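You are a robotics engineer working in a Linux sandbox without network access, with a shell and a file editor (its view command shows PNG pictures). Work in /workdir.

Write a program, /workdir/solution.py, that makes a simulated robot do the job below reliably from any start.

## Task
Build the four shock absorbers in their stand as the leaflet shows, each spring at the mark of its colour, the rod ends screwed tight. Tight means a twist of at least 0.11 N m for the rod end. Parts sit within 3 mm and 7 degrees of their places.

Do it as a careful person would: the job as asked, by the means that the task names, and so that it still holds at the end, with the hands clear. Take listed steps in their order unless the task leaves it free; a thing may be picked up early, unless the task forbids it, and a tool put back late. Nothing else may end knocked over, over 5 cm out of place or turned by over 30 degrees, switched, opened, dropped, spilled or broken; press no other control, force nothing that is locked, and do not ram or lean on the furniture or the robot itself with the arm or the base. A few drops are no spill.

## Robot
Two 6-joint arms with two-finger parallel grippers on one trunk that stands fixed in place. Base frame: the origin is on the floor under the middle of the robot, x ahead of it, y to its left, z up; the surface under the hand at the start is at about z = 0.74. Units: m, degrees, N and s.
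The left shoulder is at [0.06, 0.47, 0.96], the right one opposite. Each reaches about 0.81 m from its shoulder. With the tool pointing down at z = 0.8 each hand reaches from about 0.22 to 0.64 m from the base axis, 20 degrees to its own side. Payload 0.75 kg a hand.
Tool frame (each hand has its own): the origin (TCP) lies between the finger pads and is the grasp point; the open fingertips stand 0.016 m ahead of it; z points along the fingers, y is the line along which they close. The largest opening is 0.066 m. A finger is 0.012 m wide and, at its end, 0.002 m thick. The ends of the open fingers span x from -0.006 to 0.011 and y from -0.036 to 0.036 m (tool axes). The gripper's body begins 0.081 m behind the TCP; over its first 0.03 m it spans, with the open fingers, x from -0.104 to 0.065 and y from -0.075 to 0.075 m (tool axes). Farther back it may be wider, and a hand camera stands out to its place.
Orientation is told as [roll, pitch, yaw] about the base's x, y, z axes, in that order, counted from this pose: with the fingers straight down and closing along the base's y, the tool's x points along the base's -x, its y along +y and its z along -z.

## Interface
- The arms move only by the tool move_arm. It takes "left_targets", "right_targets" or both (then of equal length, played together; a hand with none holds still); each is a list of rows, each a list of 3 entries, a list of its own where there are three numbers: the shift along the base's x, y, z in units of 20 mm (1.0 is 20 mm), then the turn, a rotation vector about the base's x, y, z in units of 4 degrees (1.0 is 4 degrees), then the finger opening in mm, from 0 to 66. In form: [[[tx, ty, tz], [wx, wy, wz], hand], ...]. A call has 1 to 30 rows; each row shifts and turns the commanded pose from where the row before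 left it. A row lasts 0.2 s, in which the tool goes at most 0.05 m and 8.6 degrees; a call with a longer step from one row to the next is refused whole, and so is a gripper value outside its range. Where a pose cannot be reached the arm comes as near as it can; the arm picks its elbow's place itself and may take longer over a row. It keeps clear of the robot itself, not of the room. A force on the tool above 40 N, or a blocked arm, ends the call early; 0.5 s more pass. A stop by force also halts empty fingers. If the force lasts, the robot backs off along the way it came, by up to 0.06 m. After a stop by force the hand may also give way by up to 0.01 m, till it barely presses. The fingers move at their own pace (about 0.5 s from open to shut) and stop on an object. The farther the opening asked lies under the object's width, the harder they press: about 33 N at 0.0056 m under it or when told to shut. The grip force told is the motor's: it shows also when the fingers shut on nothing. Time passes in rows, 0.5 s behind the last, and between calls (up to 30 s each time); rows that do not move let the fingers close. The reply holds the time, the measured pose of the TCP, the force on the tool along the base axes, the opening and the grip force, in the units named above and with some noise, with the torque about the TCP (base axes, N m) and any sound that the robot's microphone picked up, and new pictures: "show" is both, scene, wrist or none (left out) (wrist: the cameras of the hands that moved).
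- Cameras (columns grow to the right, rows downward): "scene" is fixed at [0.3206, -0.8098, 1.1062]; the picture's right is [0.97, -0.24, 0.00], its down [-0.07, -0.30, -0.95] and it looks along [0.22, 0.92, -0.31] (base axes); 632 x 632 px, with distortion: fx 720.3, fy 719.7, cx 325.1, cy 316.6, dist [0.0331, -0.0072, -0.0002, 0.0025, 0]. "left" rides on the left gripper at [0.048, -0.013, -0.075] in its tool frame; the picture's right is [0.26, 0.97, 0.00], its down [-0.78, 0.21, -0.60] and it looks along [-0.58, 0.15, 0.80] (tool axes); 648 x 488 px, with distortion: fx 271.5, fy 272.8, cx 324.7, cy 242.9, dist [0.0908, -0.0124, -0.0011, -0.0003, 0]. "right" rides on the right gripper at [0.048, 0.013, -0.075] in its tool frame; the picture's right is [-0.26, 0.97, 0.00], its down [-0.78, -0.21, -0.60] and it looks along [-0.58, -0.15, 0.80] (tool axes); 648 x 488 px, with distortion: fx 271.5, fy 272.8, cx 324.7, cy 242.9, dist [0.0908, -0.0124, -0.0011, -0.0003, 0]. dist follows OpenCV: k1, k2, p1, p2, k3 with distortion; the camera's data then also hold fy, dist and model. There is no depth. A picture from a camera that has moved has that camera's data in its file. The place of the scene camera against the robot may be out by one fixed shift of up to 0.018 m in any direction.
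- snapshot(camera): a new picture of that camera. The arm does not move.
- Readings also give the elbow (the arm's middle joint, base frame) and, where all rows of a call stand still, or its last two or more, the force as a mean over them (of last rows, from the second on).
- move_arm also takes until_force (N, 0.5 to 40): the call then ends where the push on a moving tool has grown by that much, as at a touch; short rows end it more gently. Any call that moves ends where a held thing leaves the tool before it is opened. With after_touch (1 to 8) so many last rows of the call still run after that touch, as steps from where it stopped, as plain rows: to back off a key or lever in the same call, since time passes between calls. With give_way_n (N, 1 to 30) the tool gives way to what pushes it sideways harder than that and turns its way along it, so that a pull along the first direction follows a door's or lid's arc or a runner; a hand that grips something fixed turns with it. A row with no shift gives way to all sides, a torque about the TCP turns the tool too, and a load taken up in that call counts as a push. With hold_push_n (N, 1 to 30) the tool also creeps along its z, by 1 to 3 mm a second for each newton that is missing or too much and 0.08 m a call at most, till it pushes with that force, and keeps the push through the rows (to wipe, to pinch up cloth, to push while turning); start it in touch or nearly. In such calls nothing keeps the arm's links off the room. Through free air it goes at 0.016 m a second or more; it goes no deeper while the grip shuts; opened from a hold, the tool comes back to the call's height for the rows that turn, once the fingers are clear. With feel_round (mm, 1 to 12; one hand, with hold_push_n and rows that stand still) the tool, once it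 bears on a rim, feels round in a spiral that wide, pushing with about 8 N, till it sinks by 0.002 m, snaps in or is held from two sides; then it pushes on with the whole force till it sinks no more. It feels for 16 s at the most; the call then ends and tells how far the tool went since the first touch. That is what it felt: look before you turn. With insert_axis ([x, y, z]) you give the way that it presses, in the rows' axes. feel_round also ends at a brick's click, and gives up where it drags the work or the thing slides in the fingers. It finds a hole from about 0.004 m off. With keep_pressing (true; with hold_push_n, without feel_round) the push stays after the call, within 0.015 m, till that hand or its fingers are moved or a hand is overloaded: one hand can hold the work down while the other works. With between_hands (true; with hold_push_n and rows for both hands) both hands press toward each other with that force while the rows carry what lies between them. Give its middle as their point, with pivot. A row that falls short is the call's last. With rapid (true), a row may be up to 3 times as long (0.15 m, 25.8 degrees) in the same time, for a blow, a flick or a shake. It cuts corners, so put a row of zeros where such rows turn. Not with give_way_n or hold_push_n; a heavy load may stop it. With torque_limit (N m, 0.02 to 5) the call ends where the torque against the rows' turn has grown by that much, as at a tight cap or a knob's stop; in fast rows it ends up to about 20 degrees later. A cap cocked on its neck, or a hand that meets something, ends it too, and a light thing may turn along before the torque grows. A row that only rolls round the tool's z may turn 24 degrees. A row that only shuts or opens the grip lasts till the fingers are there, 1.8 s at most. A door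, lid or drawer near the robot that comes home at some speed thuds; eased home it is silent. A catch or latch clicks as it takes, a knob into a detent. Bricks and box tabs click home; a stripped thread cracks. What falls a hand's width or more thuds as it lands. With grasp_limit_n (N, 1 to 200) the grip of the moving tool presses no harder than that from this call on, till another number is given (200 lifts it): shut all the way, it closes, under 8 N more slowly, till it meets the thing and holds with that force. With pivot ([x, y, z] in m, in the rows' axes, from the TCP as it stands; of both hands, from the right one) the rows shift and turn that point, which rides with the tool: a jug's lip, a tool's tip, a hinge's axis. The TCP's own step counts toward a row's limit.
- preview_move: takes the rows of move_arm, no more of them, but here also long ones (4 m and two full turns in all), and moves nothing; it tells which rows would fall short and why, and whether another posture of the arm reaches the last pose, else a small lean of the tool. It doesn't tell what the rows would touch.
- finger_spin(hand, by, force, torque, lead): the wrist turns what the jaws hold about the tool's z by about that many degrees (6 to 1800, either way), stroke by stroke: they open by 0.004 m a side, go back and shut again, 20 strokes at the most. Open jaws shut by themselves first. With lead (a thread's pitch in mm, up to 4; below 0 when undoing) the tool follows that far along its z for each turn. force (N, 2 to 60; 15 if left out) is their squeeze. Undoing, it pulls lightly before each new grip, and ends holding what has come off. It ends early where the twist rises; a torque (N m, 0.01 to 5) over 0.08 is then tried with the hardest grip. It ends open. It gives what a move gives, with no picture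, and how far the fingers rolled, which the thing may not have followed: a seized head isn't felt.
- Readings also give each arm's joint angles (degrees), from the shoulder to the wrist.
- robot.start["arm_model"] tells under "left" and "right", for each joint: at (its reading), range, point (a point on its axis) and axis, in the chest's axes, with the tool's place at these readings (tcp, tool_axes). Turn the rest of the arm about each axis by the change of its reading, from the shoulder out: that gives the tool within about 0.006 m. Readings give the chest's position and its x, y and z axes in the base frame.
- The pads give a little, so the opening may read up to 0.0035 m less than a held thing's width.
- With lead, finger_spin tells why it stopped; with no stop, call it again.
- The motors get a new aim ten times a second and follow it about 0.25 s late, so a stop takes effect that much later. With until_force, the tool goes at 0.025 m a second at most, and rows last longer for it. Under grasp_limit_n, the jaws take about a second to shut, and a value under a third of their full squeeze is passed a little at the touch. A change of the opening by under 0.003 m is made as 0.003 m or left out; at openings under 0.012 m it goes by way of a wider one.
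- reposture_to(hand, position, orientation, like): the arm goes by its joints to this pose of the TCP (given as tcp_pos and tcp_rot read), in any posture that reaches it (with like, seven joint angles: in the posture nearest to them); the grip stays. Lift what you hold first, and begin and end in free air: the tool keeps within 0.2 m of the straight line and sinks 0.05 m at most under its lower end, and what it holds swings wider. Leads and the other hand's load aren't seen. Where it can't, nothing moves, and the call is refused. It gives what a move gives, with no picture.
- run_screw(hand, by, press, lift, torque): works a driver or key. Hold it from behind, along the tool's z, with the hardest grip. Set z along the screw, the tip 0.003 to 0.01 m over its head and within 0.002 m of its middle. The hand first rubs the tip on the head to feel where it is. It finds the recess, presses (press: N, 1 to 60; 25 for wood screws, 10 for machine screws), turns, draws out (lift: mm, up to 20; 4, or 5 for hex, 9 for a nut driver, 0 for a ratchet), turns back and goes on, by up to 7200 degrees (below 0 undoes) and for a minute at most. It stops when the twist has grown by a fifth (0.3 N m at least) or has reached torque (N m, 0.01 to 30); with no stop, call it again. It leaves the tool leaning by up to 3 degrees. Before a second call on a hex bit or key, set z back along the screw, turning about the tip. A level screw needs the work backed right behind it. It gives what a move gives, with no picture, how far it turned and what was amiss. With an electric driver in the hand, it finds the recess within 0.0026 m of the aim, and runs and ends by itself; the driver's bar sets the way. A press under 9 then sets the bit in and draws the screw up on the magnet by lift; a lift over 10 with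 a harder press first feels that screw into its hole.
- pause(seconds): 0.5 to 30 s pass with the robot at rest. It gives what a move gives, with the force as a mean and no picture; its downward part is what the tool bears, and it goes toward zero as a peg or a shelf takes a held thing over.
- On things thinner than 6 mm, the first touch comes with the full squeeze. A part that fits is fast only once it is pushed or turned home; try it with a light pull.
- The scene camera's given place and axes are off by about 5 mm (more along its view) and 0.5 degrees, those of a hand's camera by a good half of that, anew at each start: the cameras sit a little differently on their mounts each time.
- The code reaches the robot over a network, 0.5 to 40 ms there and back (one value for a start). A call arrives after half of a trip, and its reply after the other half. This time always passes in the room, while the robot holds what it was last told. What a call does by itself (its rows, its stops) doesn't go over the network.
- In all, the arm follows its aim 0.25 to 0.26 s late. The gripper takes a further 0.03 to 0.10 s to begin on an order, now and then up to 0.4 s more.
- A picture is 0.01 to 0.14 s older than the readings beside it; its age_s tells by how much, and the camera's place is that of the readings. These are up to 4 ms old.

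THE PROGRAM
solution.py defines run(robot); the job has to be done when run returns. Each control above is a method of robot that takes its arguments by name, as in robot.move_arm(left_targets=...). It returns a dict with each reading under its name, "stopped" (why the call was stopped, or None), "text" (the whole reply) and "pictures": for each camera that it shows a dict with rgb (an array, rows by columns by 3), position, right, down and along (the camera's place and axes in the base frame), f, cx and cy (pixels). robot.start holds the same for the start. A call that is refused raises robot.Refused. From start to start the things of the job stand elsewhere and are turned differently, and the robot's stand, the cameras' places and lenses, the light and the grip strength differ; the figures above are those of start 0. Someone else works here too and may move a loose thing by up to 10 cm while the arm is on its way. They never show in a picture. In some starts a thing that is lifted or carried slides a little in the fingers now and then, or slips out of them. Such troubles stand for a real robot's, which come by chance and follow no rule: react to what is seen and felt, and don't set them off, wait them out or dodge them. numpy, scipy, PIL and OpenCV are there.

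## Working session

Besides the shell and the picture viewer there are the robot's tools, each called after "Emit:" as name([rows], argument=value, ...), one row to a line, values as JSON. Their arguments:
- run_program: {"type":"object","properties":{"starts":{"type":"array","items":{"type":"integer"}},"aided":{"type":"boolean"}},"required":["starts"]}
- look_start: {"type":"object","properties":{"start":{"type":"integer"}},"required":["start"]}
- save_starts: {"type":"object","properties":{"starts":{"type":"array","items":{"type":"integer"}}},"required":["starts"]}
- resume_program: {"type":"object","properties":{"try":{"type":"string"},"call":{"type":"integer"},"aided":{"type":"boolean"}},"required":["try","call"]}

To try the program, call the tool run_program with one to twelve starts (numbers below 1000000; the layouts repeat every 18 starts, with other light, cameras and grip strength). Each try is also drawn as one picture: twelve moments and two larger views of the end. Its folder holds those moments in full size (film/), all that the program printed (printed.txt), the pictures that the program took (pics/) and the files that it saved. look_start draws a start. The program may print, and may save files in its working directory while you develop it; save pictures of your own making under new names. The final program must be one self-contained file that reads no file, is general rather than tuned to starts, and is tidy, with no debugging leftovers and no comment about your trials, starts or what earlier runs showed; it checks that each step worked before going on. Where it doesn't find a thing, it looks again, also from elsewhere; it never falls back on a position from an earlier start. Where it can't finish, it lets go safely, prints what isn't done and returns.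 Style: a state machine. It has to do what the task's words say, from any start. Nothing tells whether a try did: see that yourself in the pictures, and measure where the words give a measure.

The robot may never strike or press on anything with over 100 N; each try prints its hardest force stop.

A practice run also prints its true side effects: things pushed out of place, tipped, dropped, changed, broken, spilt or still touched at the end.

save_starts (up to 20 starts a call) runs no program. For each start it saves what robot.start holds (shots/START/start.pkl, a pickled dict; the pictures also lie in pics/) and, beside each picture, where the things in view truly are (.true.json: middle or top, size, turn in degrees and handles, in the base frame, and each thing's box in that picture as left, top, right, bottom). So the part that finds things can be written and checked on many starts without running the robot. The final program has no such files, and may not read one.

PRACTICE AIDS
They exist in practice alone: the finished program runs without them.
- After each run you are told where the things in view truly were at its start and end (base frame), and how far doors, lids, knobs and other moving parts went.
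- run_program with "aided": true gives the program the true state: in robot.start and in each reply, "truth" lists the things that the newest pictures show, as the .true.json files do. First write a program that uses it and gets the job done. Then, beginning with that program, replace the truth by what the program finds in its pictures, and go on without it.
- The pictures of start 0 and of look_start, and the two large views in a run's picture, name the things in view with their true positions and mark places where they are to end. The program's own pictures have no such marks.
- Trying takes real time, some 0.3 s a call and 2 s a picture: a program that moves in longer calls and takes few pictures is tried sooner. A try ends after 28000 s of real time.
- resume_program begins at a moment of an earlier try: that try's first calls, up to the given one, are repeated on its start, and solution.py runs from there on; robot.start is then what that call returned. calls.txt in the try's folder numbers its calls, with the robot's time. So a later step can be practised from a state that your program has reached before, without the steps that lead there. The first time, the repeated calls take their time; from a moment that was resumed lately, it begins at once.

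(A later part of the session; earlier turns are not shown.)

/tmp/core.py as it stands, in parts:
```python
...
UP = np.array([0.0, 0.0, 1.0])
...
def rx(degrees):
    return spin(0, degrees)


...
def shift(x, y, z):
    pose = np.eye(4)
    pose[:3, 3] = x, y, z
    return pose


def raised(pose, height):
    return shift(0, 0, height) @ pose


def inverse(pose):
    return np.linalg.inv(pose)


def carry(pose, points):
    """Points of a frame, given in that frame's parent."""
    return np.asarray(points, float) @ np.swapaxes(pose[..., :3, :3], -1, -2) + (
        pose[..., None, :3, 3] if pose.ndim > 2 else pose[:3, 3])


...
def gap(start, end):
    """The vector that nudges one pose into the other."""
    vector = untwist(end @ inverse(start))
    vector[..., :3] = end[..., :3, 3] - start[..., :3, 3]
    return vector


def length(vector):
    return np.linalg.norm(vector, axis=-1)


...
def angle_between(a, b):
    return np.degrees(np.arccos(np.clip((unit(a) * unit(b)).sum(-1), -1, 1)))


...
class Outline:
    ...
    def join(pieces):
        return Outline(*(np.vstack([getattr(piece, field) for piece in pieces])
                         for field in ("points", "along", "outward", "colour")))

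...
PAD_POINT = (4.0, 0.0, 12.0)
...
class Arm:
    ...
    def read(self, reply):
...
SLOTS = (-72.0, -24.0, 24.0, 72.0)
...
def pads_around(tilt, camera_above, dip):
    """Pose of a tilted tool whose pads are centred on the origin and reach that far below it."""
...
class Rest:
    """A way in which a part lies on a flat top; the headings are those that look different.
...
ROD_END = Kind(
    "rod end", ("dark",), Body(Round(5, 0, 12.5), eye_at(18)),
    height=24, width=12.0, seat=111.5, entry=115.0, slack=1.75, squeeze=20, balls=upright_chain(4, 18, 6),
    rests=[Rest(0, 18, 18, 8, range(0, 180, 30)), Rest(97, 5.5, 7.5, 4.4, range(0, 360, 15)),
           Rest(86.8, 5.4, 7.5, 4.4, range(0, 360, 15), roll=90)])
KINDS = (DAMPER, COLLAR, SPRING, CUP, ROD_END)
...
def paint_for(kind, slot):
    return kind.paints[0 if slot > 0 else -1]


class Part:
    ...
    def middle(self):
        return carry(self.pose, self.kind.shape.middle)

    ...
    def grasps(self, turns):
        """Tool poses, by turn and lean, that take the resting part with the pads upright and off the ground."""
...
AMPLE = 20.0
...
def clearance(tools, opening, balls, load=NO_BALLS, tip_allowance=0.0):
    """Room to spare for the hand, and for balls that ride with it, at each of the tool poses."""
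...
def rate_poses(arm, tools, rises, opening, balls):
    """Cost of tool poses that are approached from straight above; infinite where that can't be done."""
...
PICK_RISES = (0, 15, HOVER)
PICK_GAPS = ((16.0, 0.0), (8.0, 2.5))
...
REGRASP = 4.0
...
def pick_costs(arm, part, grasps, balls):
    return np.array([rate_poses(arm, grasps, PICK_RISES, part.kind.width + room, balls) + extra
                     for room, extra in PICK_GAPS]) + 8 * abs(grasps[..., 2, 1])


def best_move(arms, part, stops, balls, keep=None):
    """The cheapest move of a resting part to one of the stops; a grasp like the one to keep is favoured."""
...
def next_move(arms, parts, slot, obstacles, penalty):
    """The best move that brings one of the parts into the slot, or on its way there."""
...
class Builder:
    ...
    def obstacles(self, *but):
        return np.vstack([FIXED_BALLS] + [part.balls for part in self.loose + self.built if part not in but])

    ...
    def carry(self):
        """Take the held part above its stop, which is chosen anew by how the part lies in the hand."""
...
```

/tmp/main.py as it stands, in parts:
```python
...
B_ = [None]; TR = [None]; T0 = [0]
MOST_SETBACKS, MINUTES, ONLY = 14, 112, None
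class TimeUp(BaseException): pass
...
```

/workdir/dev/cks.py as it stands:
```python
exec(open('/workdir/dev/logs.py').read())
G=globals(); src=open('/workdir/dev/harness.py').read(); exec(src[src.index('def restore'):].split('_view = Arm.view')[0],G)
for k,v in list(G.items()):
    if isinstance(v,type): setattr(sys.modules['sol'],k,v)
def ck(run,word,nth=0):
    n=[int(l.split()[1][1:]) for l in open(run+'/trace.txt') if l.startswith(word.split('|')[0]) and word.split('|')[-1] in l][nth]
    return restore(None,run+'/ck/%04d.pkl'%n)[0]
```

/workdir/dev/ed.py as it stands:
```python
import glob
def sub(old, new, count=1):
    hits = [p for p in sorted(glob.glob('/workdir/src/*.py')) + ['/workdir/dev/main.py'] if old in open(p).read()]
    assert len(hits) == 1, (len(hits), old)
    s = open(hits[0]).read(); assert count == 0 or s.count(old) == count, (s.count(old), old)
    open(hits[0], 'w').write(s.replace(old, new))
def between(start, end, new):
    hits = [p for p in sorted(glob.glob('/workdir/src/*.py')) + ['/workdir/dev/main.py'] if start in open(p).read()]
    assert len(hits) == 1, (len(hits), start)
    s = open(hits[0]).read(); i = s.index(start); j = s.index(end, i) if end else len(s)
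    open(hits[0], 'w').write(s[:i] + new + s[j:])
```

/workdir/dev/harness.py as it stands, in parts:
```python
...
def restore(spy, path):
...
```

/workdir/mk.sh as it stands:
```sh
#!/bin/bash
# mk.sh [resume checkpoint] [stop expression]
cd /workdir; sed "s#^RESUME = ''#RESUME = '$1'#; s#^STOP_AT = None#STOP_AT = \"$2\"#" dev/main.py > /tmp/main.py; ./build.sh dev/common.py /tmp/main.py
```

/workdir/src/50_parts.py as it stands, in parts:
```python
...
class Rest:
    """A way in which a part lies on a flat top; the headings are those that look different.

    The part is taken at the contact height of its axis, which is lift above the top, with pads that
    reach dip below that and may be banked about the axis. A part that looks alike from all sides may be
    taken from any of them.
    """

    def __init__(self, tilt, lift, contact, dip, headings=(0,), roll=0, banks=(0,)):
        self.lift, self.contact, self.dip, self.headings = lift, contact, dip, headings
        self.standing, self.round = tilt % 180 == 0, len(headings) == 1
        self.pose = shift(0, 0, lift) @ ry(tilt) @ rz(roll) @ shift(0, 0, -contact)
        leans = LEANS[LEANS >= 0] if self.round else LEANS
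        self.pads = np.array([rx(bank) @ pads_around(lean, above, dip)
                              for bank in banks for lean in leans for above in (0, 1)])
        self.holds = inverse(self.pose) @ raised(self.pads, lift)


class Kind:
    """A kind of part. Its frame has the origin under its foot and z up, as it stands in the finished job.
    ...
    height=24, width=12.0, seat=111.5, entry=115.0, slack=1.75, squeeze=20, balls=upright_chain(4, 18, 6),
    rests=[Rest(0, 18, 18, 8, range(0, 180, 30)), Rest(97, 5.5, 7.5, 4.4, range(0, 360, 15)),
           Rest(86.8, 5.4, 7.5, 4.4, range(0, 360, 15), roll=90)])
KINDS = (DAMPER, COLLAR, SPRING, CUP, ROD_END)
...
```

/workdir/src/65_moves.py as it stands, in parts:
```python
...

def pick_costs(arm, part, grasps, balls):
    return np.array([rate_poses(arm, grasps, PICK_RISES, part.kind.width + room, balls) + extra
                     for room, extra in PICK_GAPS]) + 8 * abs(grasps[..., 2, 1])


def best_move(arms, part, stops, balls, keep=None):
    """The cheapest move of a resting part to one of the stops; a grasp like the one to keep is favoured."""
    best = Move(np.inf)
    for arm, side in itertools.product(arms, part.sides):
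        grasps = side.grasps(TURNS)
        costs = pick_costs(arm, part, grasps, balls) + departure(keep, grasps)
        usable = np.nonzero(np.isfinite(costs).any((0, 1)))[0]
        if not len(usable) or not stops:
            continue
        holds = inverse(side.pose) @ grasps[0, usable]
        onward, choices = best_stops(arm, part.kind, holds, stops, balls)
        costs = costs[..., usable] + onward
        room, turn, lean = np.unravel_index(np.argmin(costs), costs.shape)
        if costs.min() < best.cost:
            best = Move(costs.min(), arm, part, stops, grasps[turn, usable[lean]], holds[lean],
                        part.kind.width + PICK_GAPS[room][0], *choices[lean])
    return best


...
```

View /tmp/a.png

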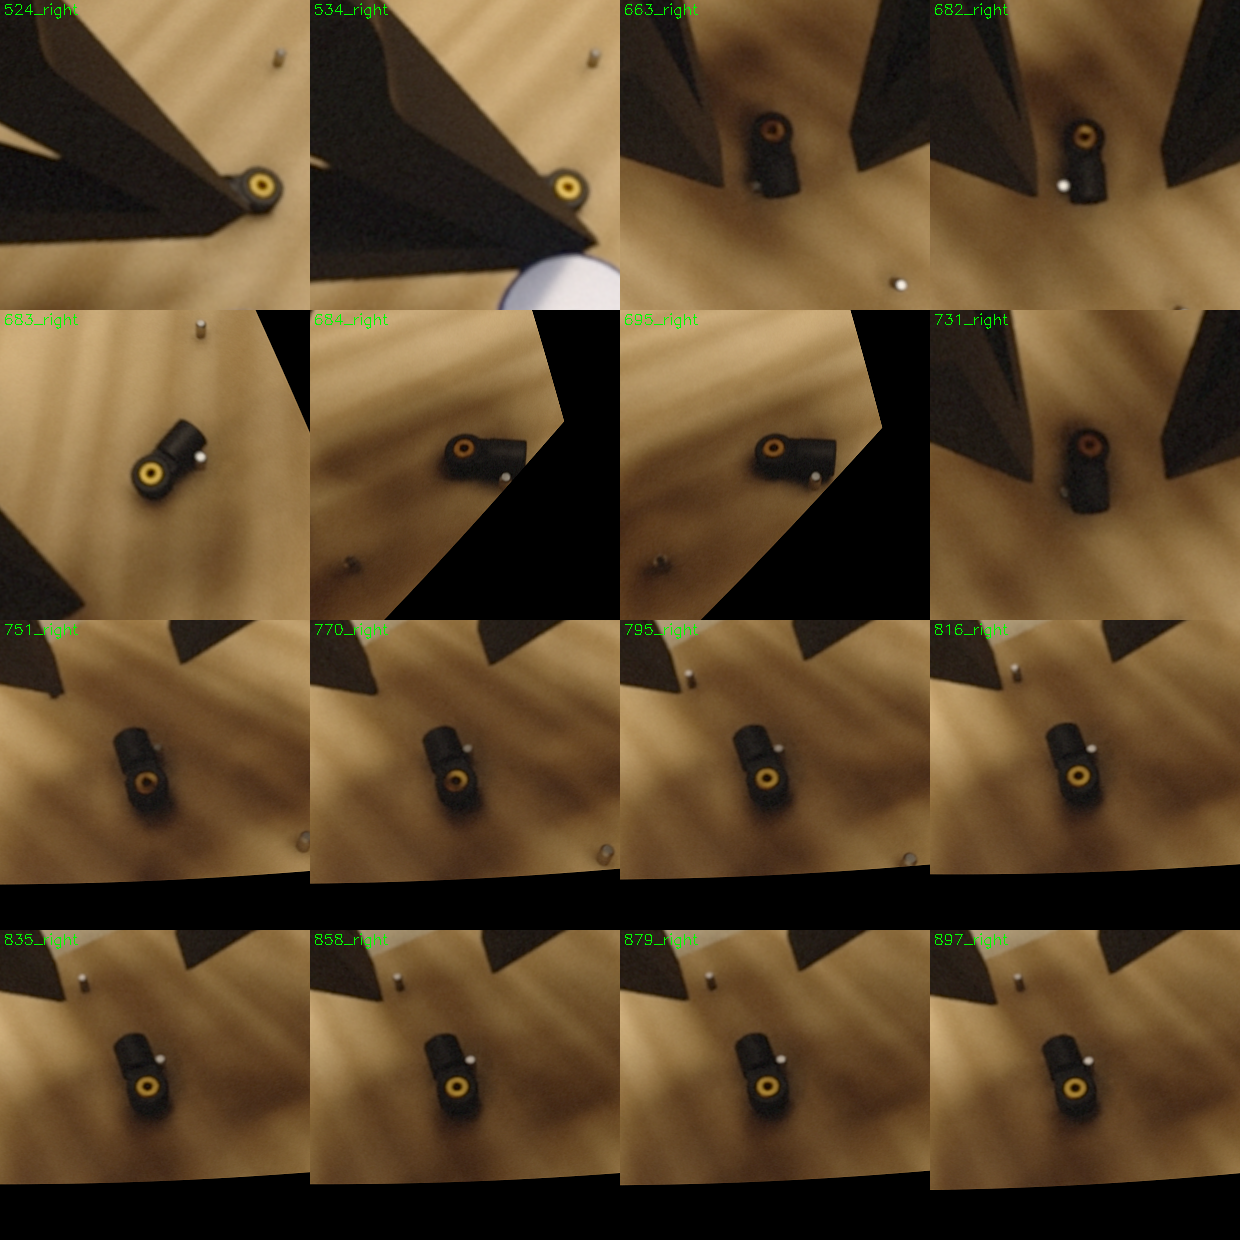

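```bash
cd /workdir && export OMP_NUM_THREADS=1 OPENBLAS_NUM_THREADS=1 && for r in 040_start374 039_start194; do grep -A8 "APPROACH.*rod end.*at \[ *-\(8\|9\)[0-9]\. *-2[23]" runs/$r/trace.txt | cut -c1-150; done; cat > /tmp/p2.py <<'E'
exec(open('/workdir/dev/cks.py').read())
for run in sorted(glob.glob('/workdir/runs/040_start*')+glob.glob('/workdir/runs/039_start*')):
    L=open(run+'/trace.txt').read().split('\n')
    for i,l in enumerate(L):
        if not l.startswith('PICK'): continue
        B,_=restore(None,run+'/ck/%04d.pkl'%int(l.split()[1][1:]))
        m=B.move
        if m is None or m.part not in B.loose: continue
        o=B.obstacles(m.part); w=m.part.kind.width
        r=[float(clearance(m.grasp,x,o,tip_allowance=AMPLE)) for x in (w,w+8,m.opening)]
        if min(r[:2])<1.5: print(run[-12:],l,m.part.kind.name,m.part.middle.round(),np.round(r,1),m.opening-w,'|',' '.join(x.strip()[:40] for x in L[i+1:i+3]))
E
python /tmp/p2.py
```

```text
APPROACH n639 t1251 right rod end slot 24 cost 5.6 at [ -85. -231.    5.] t99 pick 18a put 81u
  track [ 0.4  0.2 -0.1] a2 rest1 
PICK n641 t1261
  descend 13.3/13.7 [ 0.3 -0.2  0.3]
  held w11.1 share 0.93/45 d[0.4 0.1 2. ] pitch 0.2 tilt 99.3  
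CARRY n649 t1278
  sight False
  held w11.1 share 0.78/49 d[0.2 0.  2.3] pitch -0.2 tilt 0.5  
  sight [-0.  -0.1 -0. ]
APPROACH n629 t1225 right rod end slot -24 cost 5.8 at [ -84. -231.    5.] t98 pick 18a put 80u
  track [ 0.2  0.9 -0.2] a2 rest1 
PICK n630 t1232
  descend 12.6/13.3 1.3/0.8 [-1.1 -0.4 -0.5]
  held w9.5 share 1.00/41 d[-3.1  0.2  1.5] pitch 0.6 tilt 99.6  
CARRY n639 t1249
  sight False
  held w9.5 share 0.91/43 d[-3.1  0.2  1.4] pitch 0.6 tilt 97.0  
SET_DOWN n641 t1257
039_start189 PICK n61 t161 damper [-37. 279.  16.] [1.5 1.5 1.5] 15.999999999999996 | descend 21.2/21.4 [-0.4  1.  -0. ] held w16.6 share 0.69/186 d[0.4 0.3 0.6]
039_start194 PICK n630 t1232 rod end [ -84. -230.    5.] [-1.8  1.2  5.2] 16.0 | descend 12.6/13.3 1.3/0.8 [-1.1 -0.4 -0. held w9.5 share 1.00/41 d[-3.1  0.2  1.5
039_start197 PICK n63 t164 damper [-37. 278.  16.] [0.9 0.9 0.9] 15.999999999999996 | descend 21.2/21.1 [-2.   1.5  0.5] held w16.6 share 0.63/209 d[ 0.4  0.2 -0
040_start363 PICK n230 t499 collar [ 93. -65.   5.] [1.3 1.3 1.3] 16.0 | descend 11.7/12.3 [ 0.9 -0.3  0.9] held w24.2 share 0.96/82 d[ 0.9 -0.1 -0.
040_start374 PICK n641 t1261 rod end [ -84. -230.    5.] [-1.4  1.1  5.1] 16.0 | descend 13.3/13.7 [ 0.3 -0.2  0.3] held w11.1 share 0.93/45 d[0.4 0.1 2. ] 
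```

```bash
cd /workdir && export OMP_NUM_THREADS=1 OPENBLAS_NUM_THREADS=1 && python - <<'E'
exec(open('/workdir/dev/ed.py').read())
sub('''    reach dip below that and may be banked about the axis. A part that looks alike from all sides may be
    taken from any of them.
    """

    def __init__(self, tilt, lift, contact, dip, headings=(0,), roll=0, banks=(0,)):
        self.lift, self.contact, self.dip, self.headings = lift, contact, dip, headings
''','''    reach dip below that and may be banked about the axis or, at need, offset along it. A part that looks
    alike from all sides may be taken from any of them.
    """

    def __init__(self, tilt, lift, contact, dip, headings=(0,), roll=0, banks=(0,), offsets=(0,)):
        self.contact, self.dip, self.headings = contact, dip, headings
''')
sub('''        self.pads = np.array([rx(bank) @ pads_around(lean, above, dip)
                              for bank in banks for lean in leans for above in (0, 1)])
        self.holds = inverse(self.pose) @ raised(self.pads, lift)
''','''        pads = np.array([rx(bank) @ pads_around(lean, above, dip)
                         for bank in banks for lean in leans for above in (0, 1)])
        self.holds = inverse(self.pose) @ raised(pads, lift)
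        self.pads = np.concatenate([shift(offset, 0, 0) @ pads for offset in offsets])
        self.offsets = np.repeat(offsets, len(pads))
''')
sub('''    rests=[Rest(0, 18, 18, 8, range(0, 180, 30)), Rest(97, 5.5, 7.5, 4.4, range(0, 360, 15)),
           Rest(86.8, 5.4, 7.5, 4.4, range(0, 360, 15), roll=90)])''','''    rests=[Rest(0, 18, 18, 8, range(0, 180, 30)), Rest(97, 5.5, 7.5, 4.4, range(0, 360, 15), offsets=(0, 10.5)),
           Rest(86.8, 5.4, 7.5, 4.4, range(0, 360, 15), roll=90, offsets=(0, 12))])''')
between('def pick_costs(','\n\ndef best_move(','''def pick_costs(arm, part, grasps, balls):
    """Cost of the grasps with each of the gaps; it is high where the jaws would shut on something else too."""
    width = part.kind.width
    costs = np.array([rate_poses(arm, grasps, PICK_RISES, width + room, balls) + extra for room, extra in PICK_GAPS])
    usable = np.isfinite(costs).any(0)
    shutting = [clearance(grasps[usable], width + room, balls, tip_allowance=AMPLE) for room in (0, 8)]
    costs[:, usable] += 12 * (np.minimum(*shutting) < 0.5)
    return costs + 8 * abs(grasps[..., 2, 1]) + part.rest.offsets / 2
''')
E
grep -n "\.lift\|\.pads\|\.holds" src/*.py; sed -n '/^def restore/,/^_view/p' dev/harness.py
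```

```text
src/50_parts.py:75:        self.holds = inverse(self.pose) @ raised(pads, lift)
src/50_parts.py:76:        self.pads = np.concatenate([shift(offset, 0, 0) @ pads for offset in offsets])
src/50_parts.py:179:        return (shift(*contact) @ rz(yaw_of(along) + (turns if rest.round else turns[:1])))[:, None] @ rest.pads
src/65_moves.py:64:    holds = np.concatenate([rest.holds for rest in rests])
src/65_moves.py:65:    owners = [rest for rest in rests for _ in rest.holds]
def restore(spy, path):
    class U(pickle.Unpickler):
        def persistent_load(s, i):
            if i.startswith('kind:'): return [k for k in globals().values() if isinstance(k, Kind) and k.name == i[5:]][0]
            if i.startswith('state:'): return State[i[6:]]
            if i.startswith('rest:'): return KINDS[int(i.split(':')[1])].rests[int(i.split(':')[2])]
            return {'robot': spy, 'reply': spy.start if spy else None, 'view': None}[i]
    if spy: spy.n = int(os.path.basename(path)[:4])
    return U(open(path, 'rb')).load()
```

```bash
cd /workdir && export OMP_NUM_THREADS=1 OPENBLAS_NUM_THREADS=1 && cat > /tmp/p3.py <<'E'
exec(open('/workdir/dev/cks.py').read())
import time
n=0
for run in sorted(glob.glob('/workdir/runs/040_start*')+glob.glob('/workdir/runs/039_start194'))[int(sys.argv[1])::2]:
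    L=open(run+'/trace.txt').read().split('\n')
    for i,l in enumerate(L):
        if not (l.startswith('APPROACH')): continue
        B,_=restore(None,run+'/ck/%04d.pkl'%int(l.split()[1][1:]))
        old=B.move
        if old is None or old.part not in B.loose: continue
        B.__dict__.setdefault('checked',[])
        kind=KINDS[len(B.stacks[B.slot])]
        if old.part.kind is not kind: continue
        parts=[p for p in B.loose if p.kind is kind and p.paint==paint_for(kind,B.slot)]
        m=next_move(B.arms,parts,B.slot,B.obstacles,REGRASP*(1+B.regrasps[B.task])); n+=1
        if not np.isfinite(m.cost): print(run[-12:],l[:70],'INF'); continue
        if m.part is not old.part or length(gap(m.grasp,old.grasp))>1:
            print(run[-12:],l[9:120],'=>',m.arm.name,'%.1f'%m.cost,m.part.middle.round(),'pad on part',carry(m.hold,PAD_POINT).round(),'pick %.0f put %.0f'%(angle_between(m.grasp[:3,2],-UP),angle_between((m.goal@m.hold)[:3,2],-UP)),'bench'*bool(m.stop.rest))
print(n)
E
python /tmp/p3.py 0 > /tmp/p3_0.txt 2>&1 & python /tmp/p3.py 1 > /tmp/p3_1.txt 2>&1; wait; cat /tmp/p3_[01].txt | cut -c1-230
```

```text
039_start194 n629 t1225 right rod end slot -24 cost 5.8 at [ -84. -231.    5.] t98 pick 18a put 80u => right 6.4 [ -69. -165.    5.] pad on part [-1.  0.  7.] pick 18 put 80 
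039_start194 n683 t1337 right rod end slot 24 cost 8.7 at [ -69. -166.    5.] t99 pick 10u put 12u -> [-130.  -27.    6.] => right 8.8 [ -69. -166.    5.] pad on part [-1. -0.  8.] pick 18 put 20 bench
040_start373 APPROACH n382 t784 right spring slot -24 cost 0.1 at [  98. -184.   29 INF
158
040_start374 n639 t1251 right rod end slot 24 cost 5.6 at [ -85. -231.    5.] t99 pick 18a put 81u => right 9.2 [ -72. -165.    5.] pad on part [-1. -0.  7.] pick 18 put 80 
125
```

```bash
cd /workdir && export OMP_NUM_THREADS=1 OPENBLAS_NUM_THREADS=1 && cat > /tmp/p4.py <<'E'
exec(open('/workdir/dev/cks.py').read())
for run,n in (('/workdir/runs/040_start374',639),('/workdir/runs/039_start194',629)):
  B,_=restore(None,run+'/ck/%04d.pkl'%n)
  for slot in SLOTS:
    B.stacks={s:st[:4] for s,st in B.stacks.items()}
    m=next_move(B.arms,[B.move.part],slot,B.obstacles,REGRASP)
    print(slot,m.arm.name,'%.1f'%m.cost,m.part.middle.round(),'pad on part',carry(m.hold,PAD_POINT).round(),'pick %.0f put %.0f'%(angle_between(m.grasp[:3,2],-UP),angle_between((m.goal@m.hold)[:3,2],-UP)),m.stop.rest and m.stop.rest.standing, clearance(m.grasp,12,B.obstacles(m.part),tip_allowance=AMPLE))
E
python /tmp/p4.py; cp dev/main.py /tmp/main_keep.py; python - <<'E'
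s=open('/workdir/dev/main.py').read()
s=s.replace("MOST_SETBACKS, MINUTES, ONLY = 14, 112, None","MOST_SETBACKS, MINUTES, ONLY = 5, 40, [(0,), (1,), (2,), (3,), (3,)]\nOTHERS = []; _nm = next_move\ndef next_move(arms, parts, *a):\n    if not OTHERS: OTHERS.extend(p.middle for p in B_[0].loose if p.kind is ROD_END and length(p.middle - (-85, -231, 5)) > 15)\n    return _nm(arms, [p for p in parts if p.kind is not ROD_END or all(length(p.middle - o) > 12 for o in OTHERS)] or parts, *a)")
open('/workdir/dev/main.py','w').write(s)
E
./mk.sh; cp /tmp/main_keep.py dev/main.py; python -c "print([(s,s%18,s%5) for s in (590,626,572,608,644)])"
```

```text
-72.0 right 9.8 [ -85. -231.    5.] pad on part [-2. -0. 18.] pick 18 put 81 None 4.51252136624986
-24.0 right 9.8 [ -85. -231.    5.] pad on part [-2. -0. 18.] pick 18 put 81 None 4.51252136624986
24.0 right 9.8 [ -85. -231.    5.] pad on part [-2. -0. 18.] pick 18 put 81 None 4.51252136624986
72.0 right 9.8 [ -85. -231.    5.] pad on part [-2. -0. 18.] pick 18 put 81 None 4.51252136624986
-72.0 right 10.0 [ -84. -231.    5.] pad on part [-2.  0. 18.] pick 18 put 80 None 4.681267756997215
-24.0 right 10.0 [ -84. -231.    5.] pad on part [-2.  0. 18.] pick 18 put 80 None 4.681267756997215
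24.0 right 10.0 [ -84. -231.    5.] pad on part [-2.  0. 18.] pick 18 put 80 None 4.681267756997215
72.0 right 10.0 [ -84. -231.    5.] pad on part [-2.  0. 18.] pick 18 put 80 None 4.681267756997215
[(590, 14, 0), (626, 14, 1), (572, 14, 2), (608, 14, 3), (644, 14, 4)]
```

Emit:
run_program(starts=[590,626,572,608], aided=true)

```text
start 590: the program ran to its end; ended at 784 s after 380 calls; force stops 0; side effects: none; picture: runs/042_start590/film.png
truly, at the start (base frame, m): shock damper middle [0.489, 0.146, 0.766], turned -90.0 degrees; preload collar middle [0.578, -0.003, 0.753], turned 4.0 degrees; coil spring middle [0.574, -0.056, 0.778], turned 22.0 degrees; spring cup middle [0.402, 0.061, 0.756], turned 31.0 degrees; shock damper middle [0.489, 0.194, 0.766], turned -90.0 degrees; preload collar middle [0.359, 0.123, 0.753], turned 149.0 degrees; coil spring middle [0.531, -0.121, 0.778], turned 17.0 degrees; spring cup middle [0.577, -0.137, 0.756], turned -130.0 degrees; shock damper middle [0.489, 0.242, 0.766], turned -90.0 degrees; preload collar middle [0.392, 0.24, 0.753], turned -23.0 degrees; coil spring middle [0.571, -0.239, 0.778], turned -72.0 degrees; spring cup middle [0.343, -0.215, 0.756], turned 85.0 degrees; shock damper middle [0.489, 0.29, 0.766], turned -90.0 degrees; preload collar middle [0.372, 0.29, 0.753], turned -90.0 degrees; coil spring middle [0.621, -0.269, 0.778], turned -135.0 degrees; spring cup middle [0.425, -0.258, 0.756], turned -23.0 degrees
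truly, at the end (base frame, m): shock damper middle [0.489, 0.146, 0.766], turned -90.0 degrees; preload collar middle [0.578, -0.003, 0.753], turned 4.0 degrees; coil spring middle [0.574, -0.056, 0.778], turned 22.0 degrees; spring cup middle [0.402, 0.061, 0.756], turned 31.0 degrees; shock damper middle [0.487, -0.061, 0.811], turned -93.0 degrees; preload collar middle [0.359, 0.123, 0.753], turned 149.0 degrees; coil spring middle [0.531, -0.121, 0.778], turned 17.0 degrees; spring cup middle [0.577, -0.137, 0.756], turned -130.0 degrees; shock damper middle [0.489, 0.242, 0.766], turned -90.0 degrees; preload collar middle [0.392, 0.24, 0.753], turned -23.0 degrees; shock damper middle [0.489, 0.29, 0.766], turned -90.0 degrees; preload collar middle [0.487, -0.061, 0.785], turned -74.0 degrees; coil spring middle [0.621, -0.269, 0.778], turned -135.0 degrees; spring cup middle [0.425, -0.258, 0.756], turned -23.0 degrees; rod end middle [0.418, -0.154, 0.754], turned 121.0 degrees; rod end middle [0.34, -0.331, 0.745], turned 45.0 degrees
t784 cpu107 [5, 0, 0, 0] tight 1

start 626: the program ran to its end; ended at 663 s after 362 calls; force stops 0; side effects: none; picture: runs/042_start626/film.png
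truly, at the start (base frame, m): shock damper middle [0.489, 0.146, 0.766], turned -90.0 degrees; preload collar middle [0.578, -0.003, 0.753], turned 4.0 degrees; coil spring middle [0.574, -0.056, 0.778], turned 22.0 degrees; spring cup middle [0.402, 0.061, 0.756], turned 31.0 degrees; shock damper middle [0.489, 0.194, 0.766], turned -90.0 degrees; preload collar middle [0.359, 0.123, 0.753], turned 149.0 degrees; coil spring middle [0.531, -0.121, 0.778], turned 17.0 degrees; spring cup middle [0.577, -0.137, 0.756], turned -130.0 degrees; shock damper middle [0.489, 0.242, 0.766], turned -90.0 degrees; preload collar middle [0.392, 0.24, 0.753], turned -23.0 degrees; coil spring middle [0.571, -0.239, 0.778], turned -72.0 degrees; spring cup middle [0.343, -0.215, 0.756], turned 85.0 degrees; shock damper middle [0.489, 0.29, 0.766], turned -90.0 degrees; preload collar middle [0.372, 0.29, 0.753], turned -90.0 degrees; coil spring middle [0.621, -0.269, 0.778], turned -135.0 degrees; spring cup middle [0.425, -0.258, 0.756], turned -23.0 degrees
truly, at the end (base frame, m): shock damper middle [0.489, 0.146, 0.766], turned -90.0 degrees; preload collar middle [0.578, -0.003, 0.753], turned 4.0 degrees; coil spring middle [0.574, -0.056, 0.778], turned 22.0 degrees; spring cup middle [0.487, -0.013, 0.849], turned -11.0 degrees; shock damper middle [0.487, -0.013, 0.811], turned -94.0 degrees; preload collar middle [0.487, -0.013, 0.785], turned 84.0 degrees; coil spring middle [0.531, -0.121, 0.778], turned 17.0 degrees; spring cup middle [0.577, -0.137, 0.756], turned -130.0 degrees; shock damper middle [0.489, 0.242, 0.766], turned -90.0 degrees; preload collar middle [0.392, 0.24, 0.753], turned -23.0 degrees; coil spring middle [0.486, -0.013, 0.819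], turned -73.0 degrees; spring cup middle [0.343, -0.215, 0.756], turned 85.0 degrees; shock damper middle [0.489, 0.29, 0.766], turned -90.0 degrees; preload collar middle [0.372, 0.29, 0.753], turned -90.0 degrees; coil spring middle [0.621, -0.269, 0.778], turned -135.0 degrees; spring cup middle [0.425, -0.258, 0.756], turned -23.0 degrees
t663 cpu54 [0, 5, 0, 0] tight 1

start 572: the program ran to its end; ended at 666 s after 364 calls; force stops 0; side effects: none; picture: runs/042_start572/film.png
truly, at the start (base frame, m): shock damper middle [0.489, 0.146, 0.766], turned -90.0 degrees; preload collar middle [0.578, -0.003, 0.753], turned 4.0 degrees; coil spring middle [0.574, -0.056, 0.778], turned 22.0 degrees; spring cup middle [0.402, 0.061, 0.756], turned 31.0 degrees; shock damper middle [0.489, 0.194, 0.766], turned -90.0 degrees; preload collar middle [0.359, 0.123, 0.753], turned 149.0 degrees; coil spring middle [0.531, -0.121, 0.778], turned 17.0 degrees; spring cup middle [0.577, -0.137, 0.756], turned -130.0 degrees; shock damper middle [0.489, 0.242, 0.766], turned -90.0 degrees; preload collar middle [0.392, 0.24, 0.753], turned -23.0 degrees; coil spring middle [0.571, -0.239, 0.778], turned -72.0 degrees; spring cup middle [0.343, -0.215, 0.756], turned 85.0 degrees; shock damper middle [0.489, 0.29, 0.766], turned -90.0 degrees; preload collar middle [0.372, 0.29, 0.753], turned -90.0 degrees; coil spring middle [0.621, -0.269, 0.778], turned -135.0 degrees; spring cup middle [0.425, -0.258, 0.756], turned -23.0 degrees
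truly, at the end (base frame, m): shock damper middle [0.489, 0.146, 0.766], turned -90.0 degrees; preload collar middle [0.578, -0.003, 0.753], turned 4.0 degrees; coil spring middle [0.574, -0.056, 0.778], turned 22.0 degrees; spring cup middle [0.402, 0.061, 0.756], turned 31.0 degrees; shock damper middle [0.489, 0.194, 0.766], turned -90.0 degrees; preload collar middle [0.359, 0.123, 0.753], turned 149.0 degrees; coil spring middle [0.489, 0.037, 0.819], turned 72.0 degrees; spring cup middle [0.577, -0.137, 0.756], turned -130.0 degrees; shock damper middle [0.489, 0.036, 0.811], turned -98.0 degrees; preload collar middle [0.392, 0.24, 0.753], turned -23.0 degrees; coil spring middle [0.571, -0.239, 0.778], turned -72.0 degrees; spring cup middle [0.489, 0.037, 0.849], turned 49.0 degrees; shock damper middle [0.489, 0.29, 0.766], turned -90.0 degrees; preload collar middle [0.489, 0.037, 0.785], turned -55.0 degrees; coil spring middle [0.621, -0.269, 0.778], turned -135.0 degrees; spring cup middle [0.425, -0.258, 0.756], turned -23.0 degrees
t666 cpu44 [0, 0, 5, 0] tight 1 TIGHTEN:stopped in row 3 (left hand): the held thing left ; slid[-0.  2.]; TIGHTEN:stopped in row 3 (left hand): the held thing left

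start 608: the program ran to its end; ended at 569 s after 308 calls; force stops 0; side effects: none; picture: runs/042_start608/film.png
truly, at the start (base frame, m): shock damper middle [0.489, 0.146, 0.766], turned -90.0 degrees; preload collar middle [0.578, -0.003, 0.753], turned 4.0 degrees; coil spring middle [0.574, -0.056, 0.778], turned 22.0 degrees; spring cup middle [0.402, 0.061, 0.756], turned 31.0 degrees; shock damper middle [0.489, 0.194, 0.766], turned -90.0 degrees; preload collar middle [0.359, 0.123, 0.753], turned 149.0 degrees; coil spring middle [0.531, -0.121, 0.778], turned 17.0 degrees; spring cup middle [0.577, -0.137, 0.756], turned -130.0 degrees; shock damper middle [0.489, 0.242, 0.766], turned -90.0 degrees; preload collar middle [0.392, 0.24, 0.753], turned -23.0 degrees; coil spring middle [0.571, -0.239, 0.778], turned -72.0 degrees; spring cup middle [0.343, -0.215, 0.756], turned 85.0 degrees; shock damper middle [0.489, 0.29, 0.766], turned -90.0 degrees; preload collar middle [0.372, 0.29, 0.753], turned -90.0 degrees; coil spring middle [0.621, -0.269, 0.778], turned -135.0 degrees; spring cup middle [0.425, -0.258, 0.756], turned -23.0 degrees
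truly, at the end (base frame, m): shock damper middle [0.489, 0.146, 0.766], turned -90.0 degrees; preload collar middle [0.578, -0.003, 0.753], turned 4.0 degrees; coil spring middle [0.574, -0.056, 0.778], turned 22.0 degrees; spring cup middle [0.487, 0.083, 0.849], turned 8.0 degrees; shock damper middle [0.489, 0.194, 0.766], turned -90.0 degrees; preload collar middle [0.359, 0.123, 0.753], turned 149.0 degrees; coil spring middle [0.487, 0.084, 0.819], turned 48.0 degrees; spring cup middle [0.577, -0.137, 0.756], turned -130.0 degrees; shock damper middle [0.487, 0.083, 0.811], turned -93.0 degrees; preload collar middle [0.487, 0.083, 0.785], turned -75.0 degrees; coil spring middle [0.571, -0.239, 0.778], turned -72.0 degrees; spring cup middle [0.343, -0.215, 0.756], turned 85.0 degrees; shock damper middle [0.489, 0.29, 0.766], turned -90.0 degrees; preload collar middle [0.372, 0.29, 0.753], turned -90.0 degrees; coil spring middle [0.621, -0.269, 0.778], turned -135.0 degrees; spring cup middle [0.425, -0.258, 0.756], turned -23.0 degrees
t569 cpu45 [0, 0, 0, 5] tight 1
```

```bash
cd /workdir; ls; ls runs | tail -20
```

```text
build.sh
dev
mk.sh
pics
runs
shots
solution.py
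src
start0
040_start371
040_start373
040_start374
040_start376
041_start540
041_start541
041_start544
041_start546
041_start548
041_start549
041_start552
041_start553
041_start554
041_start555
041_start556
041_start557
042_start572
042_start590
042_start608
042_start626
```

```bash
cd /workdir; for d in runs/042_start*; do echo "=== $d"; ls $d; cat $d/printed.txt; done; wc -l src/*.py
```

```text
=== runs/042_start572
calls.txt
ck
film
film.png
log.pkl
pics
printed.txt
solution.py
trace.txt
t666 cpu44 [0, 0, 5, 0] tight 1 TIGHTEN:stopped in row 3 (left hand): the held thing left ; slid[-0.  2.]; TIGHTEN:stopped in row 3 (left hand): the held thing left 
=== runs/042_start590
calls.txt
ck
film
film.png
log.pkl
pics
printed.txt
solution.py
trace.txt
t784 cpu107 [5, 0, 0, 0] tight 1 
=== runs/042_start608
calls.txt
ck
film
film.png
log.pkl
pics
printed.txt
solution.py
trace.txt
t569 cpu45 [0, 0, 0, 5] tight 1 
=== runs/042_start626
calls.txt
ck
film
film.png
log.pkl
pics
printed.txt
solution.py
trace.txt
t663 cpu54 [0, 5, 0, 0] tight 1 
   148 src/10_geometry.py
   192 src/20_vision.py
   369 src/30_arm.py
    87 src/40_stand.py
   127 src/45_shapes.py
   181 src/50_parts.py
   158 src/60_plan.py
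   156 src/65_moves.py
   347 src/70_sight.py
   144 src/75_screw.py
   535 src/80_job.py
  2444 total
```

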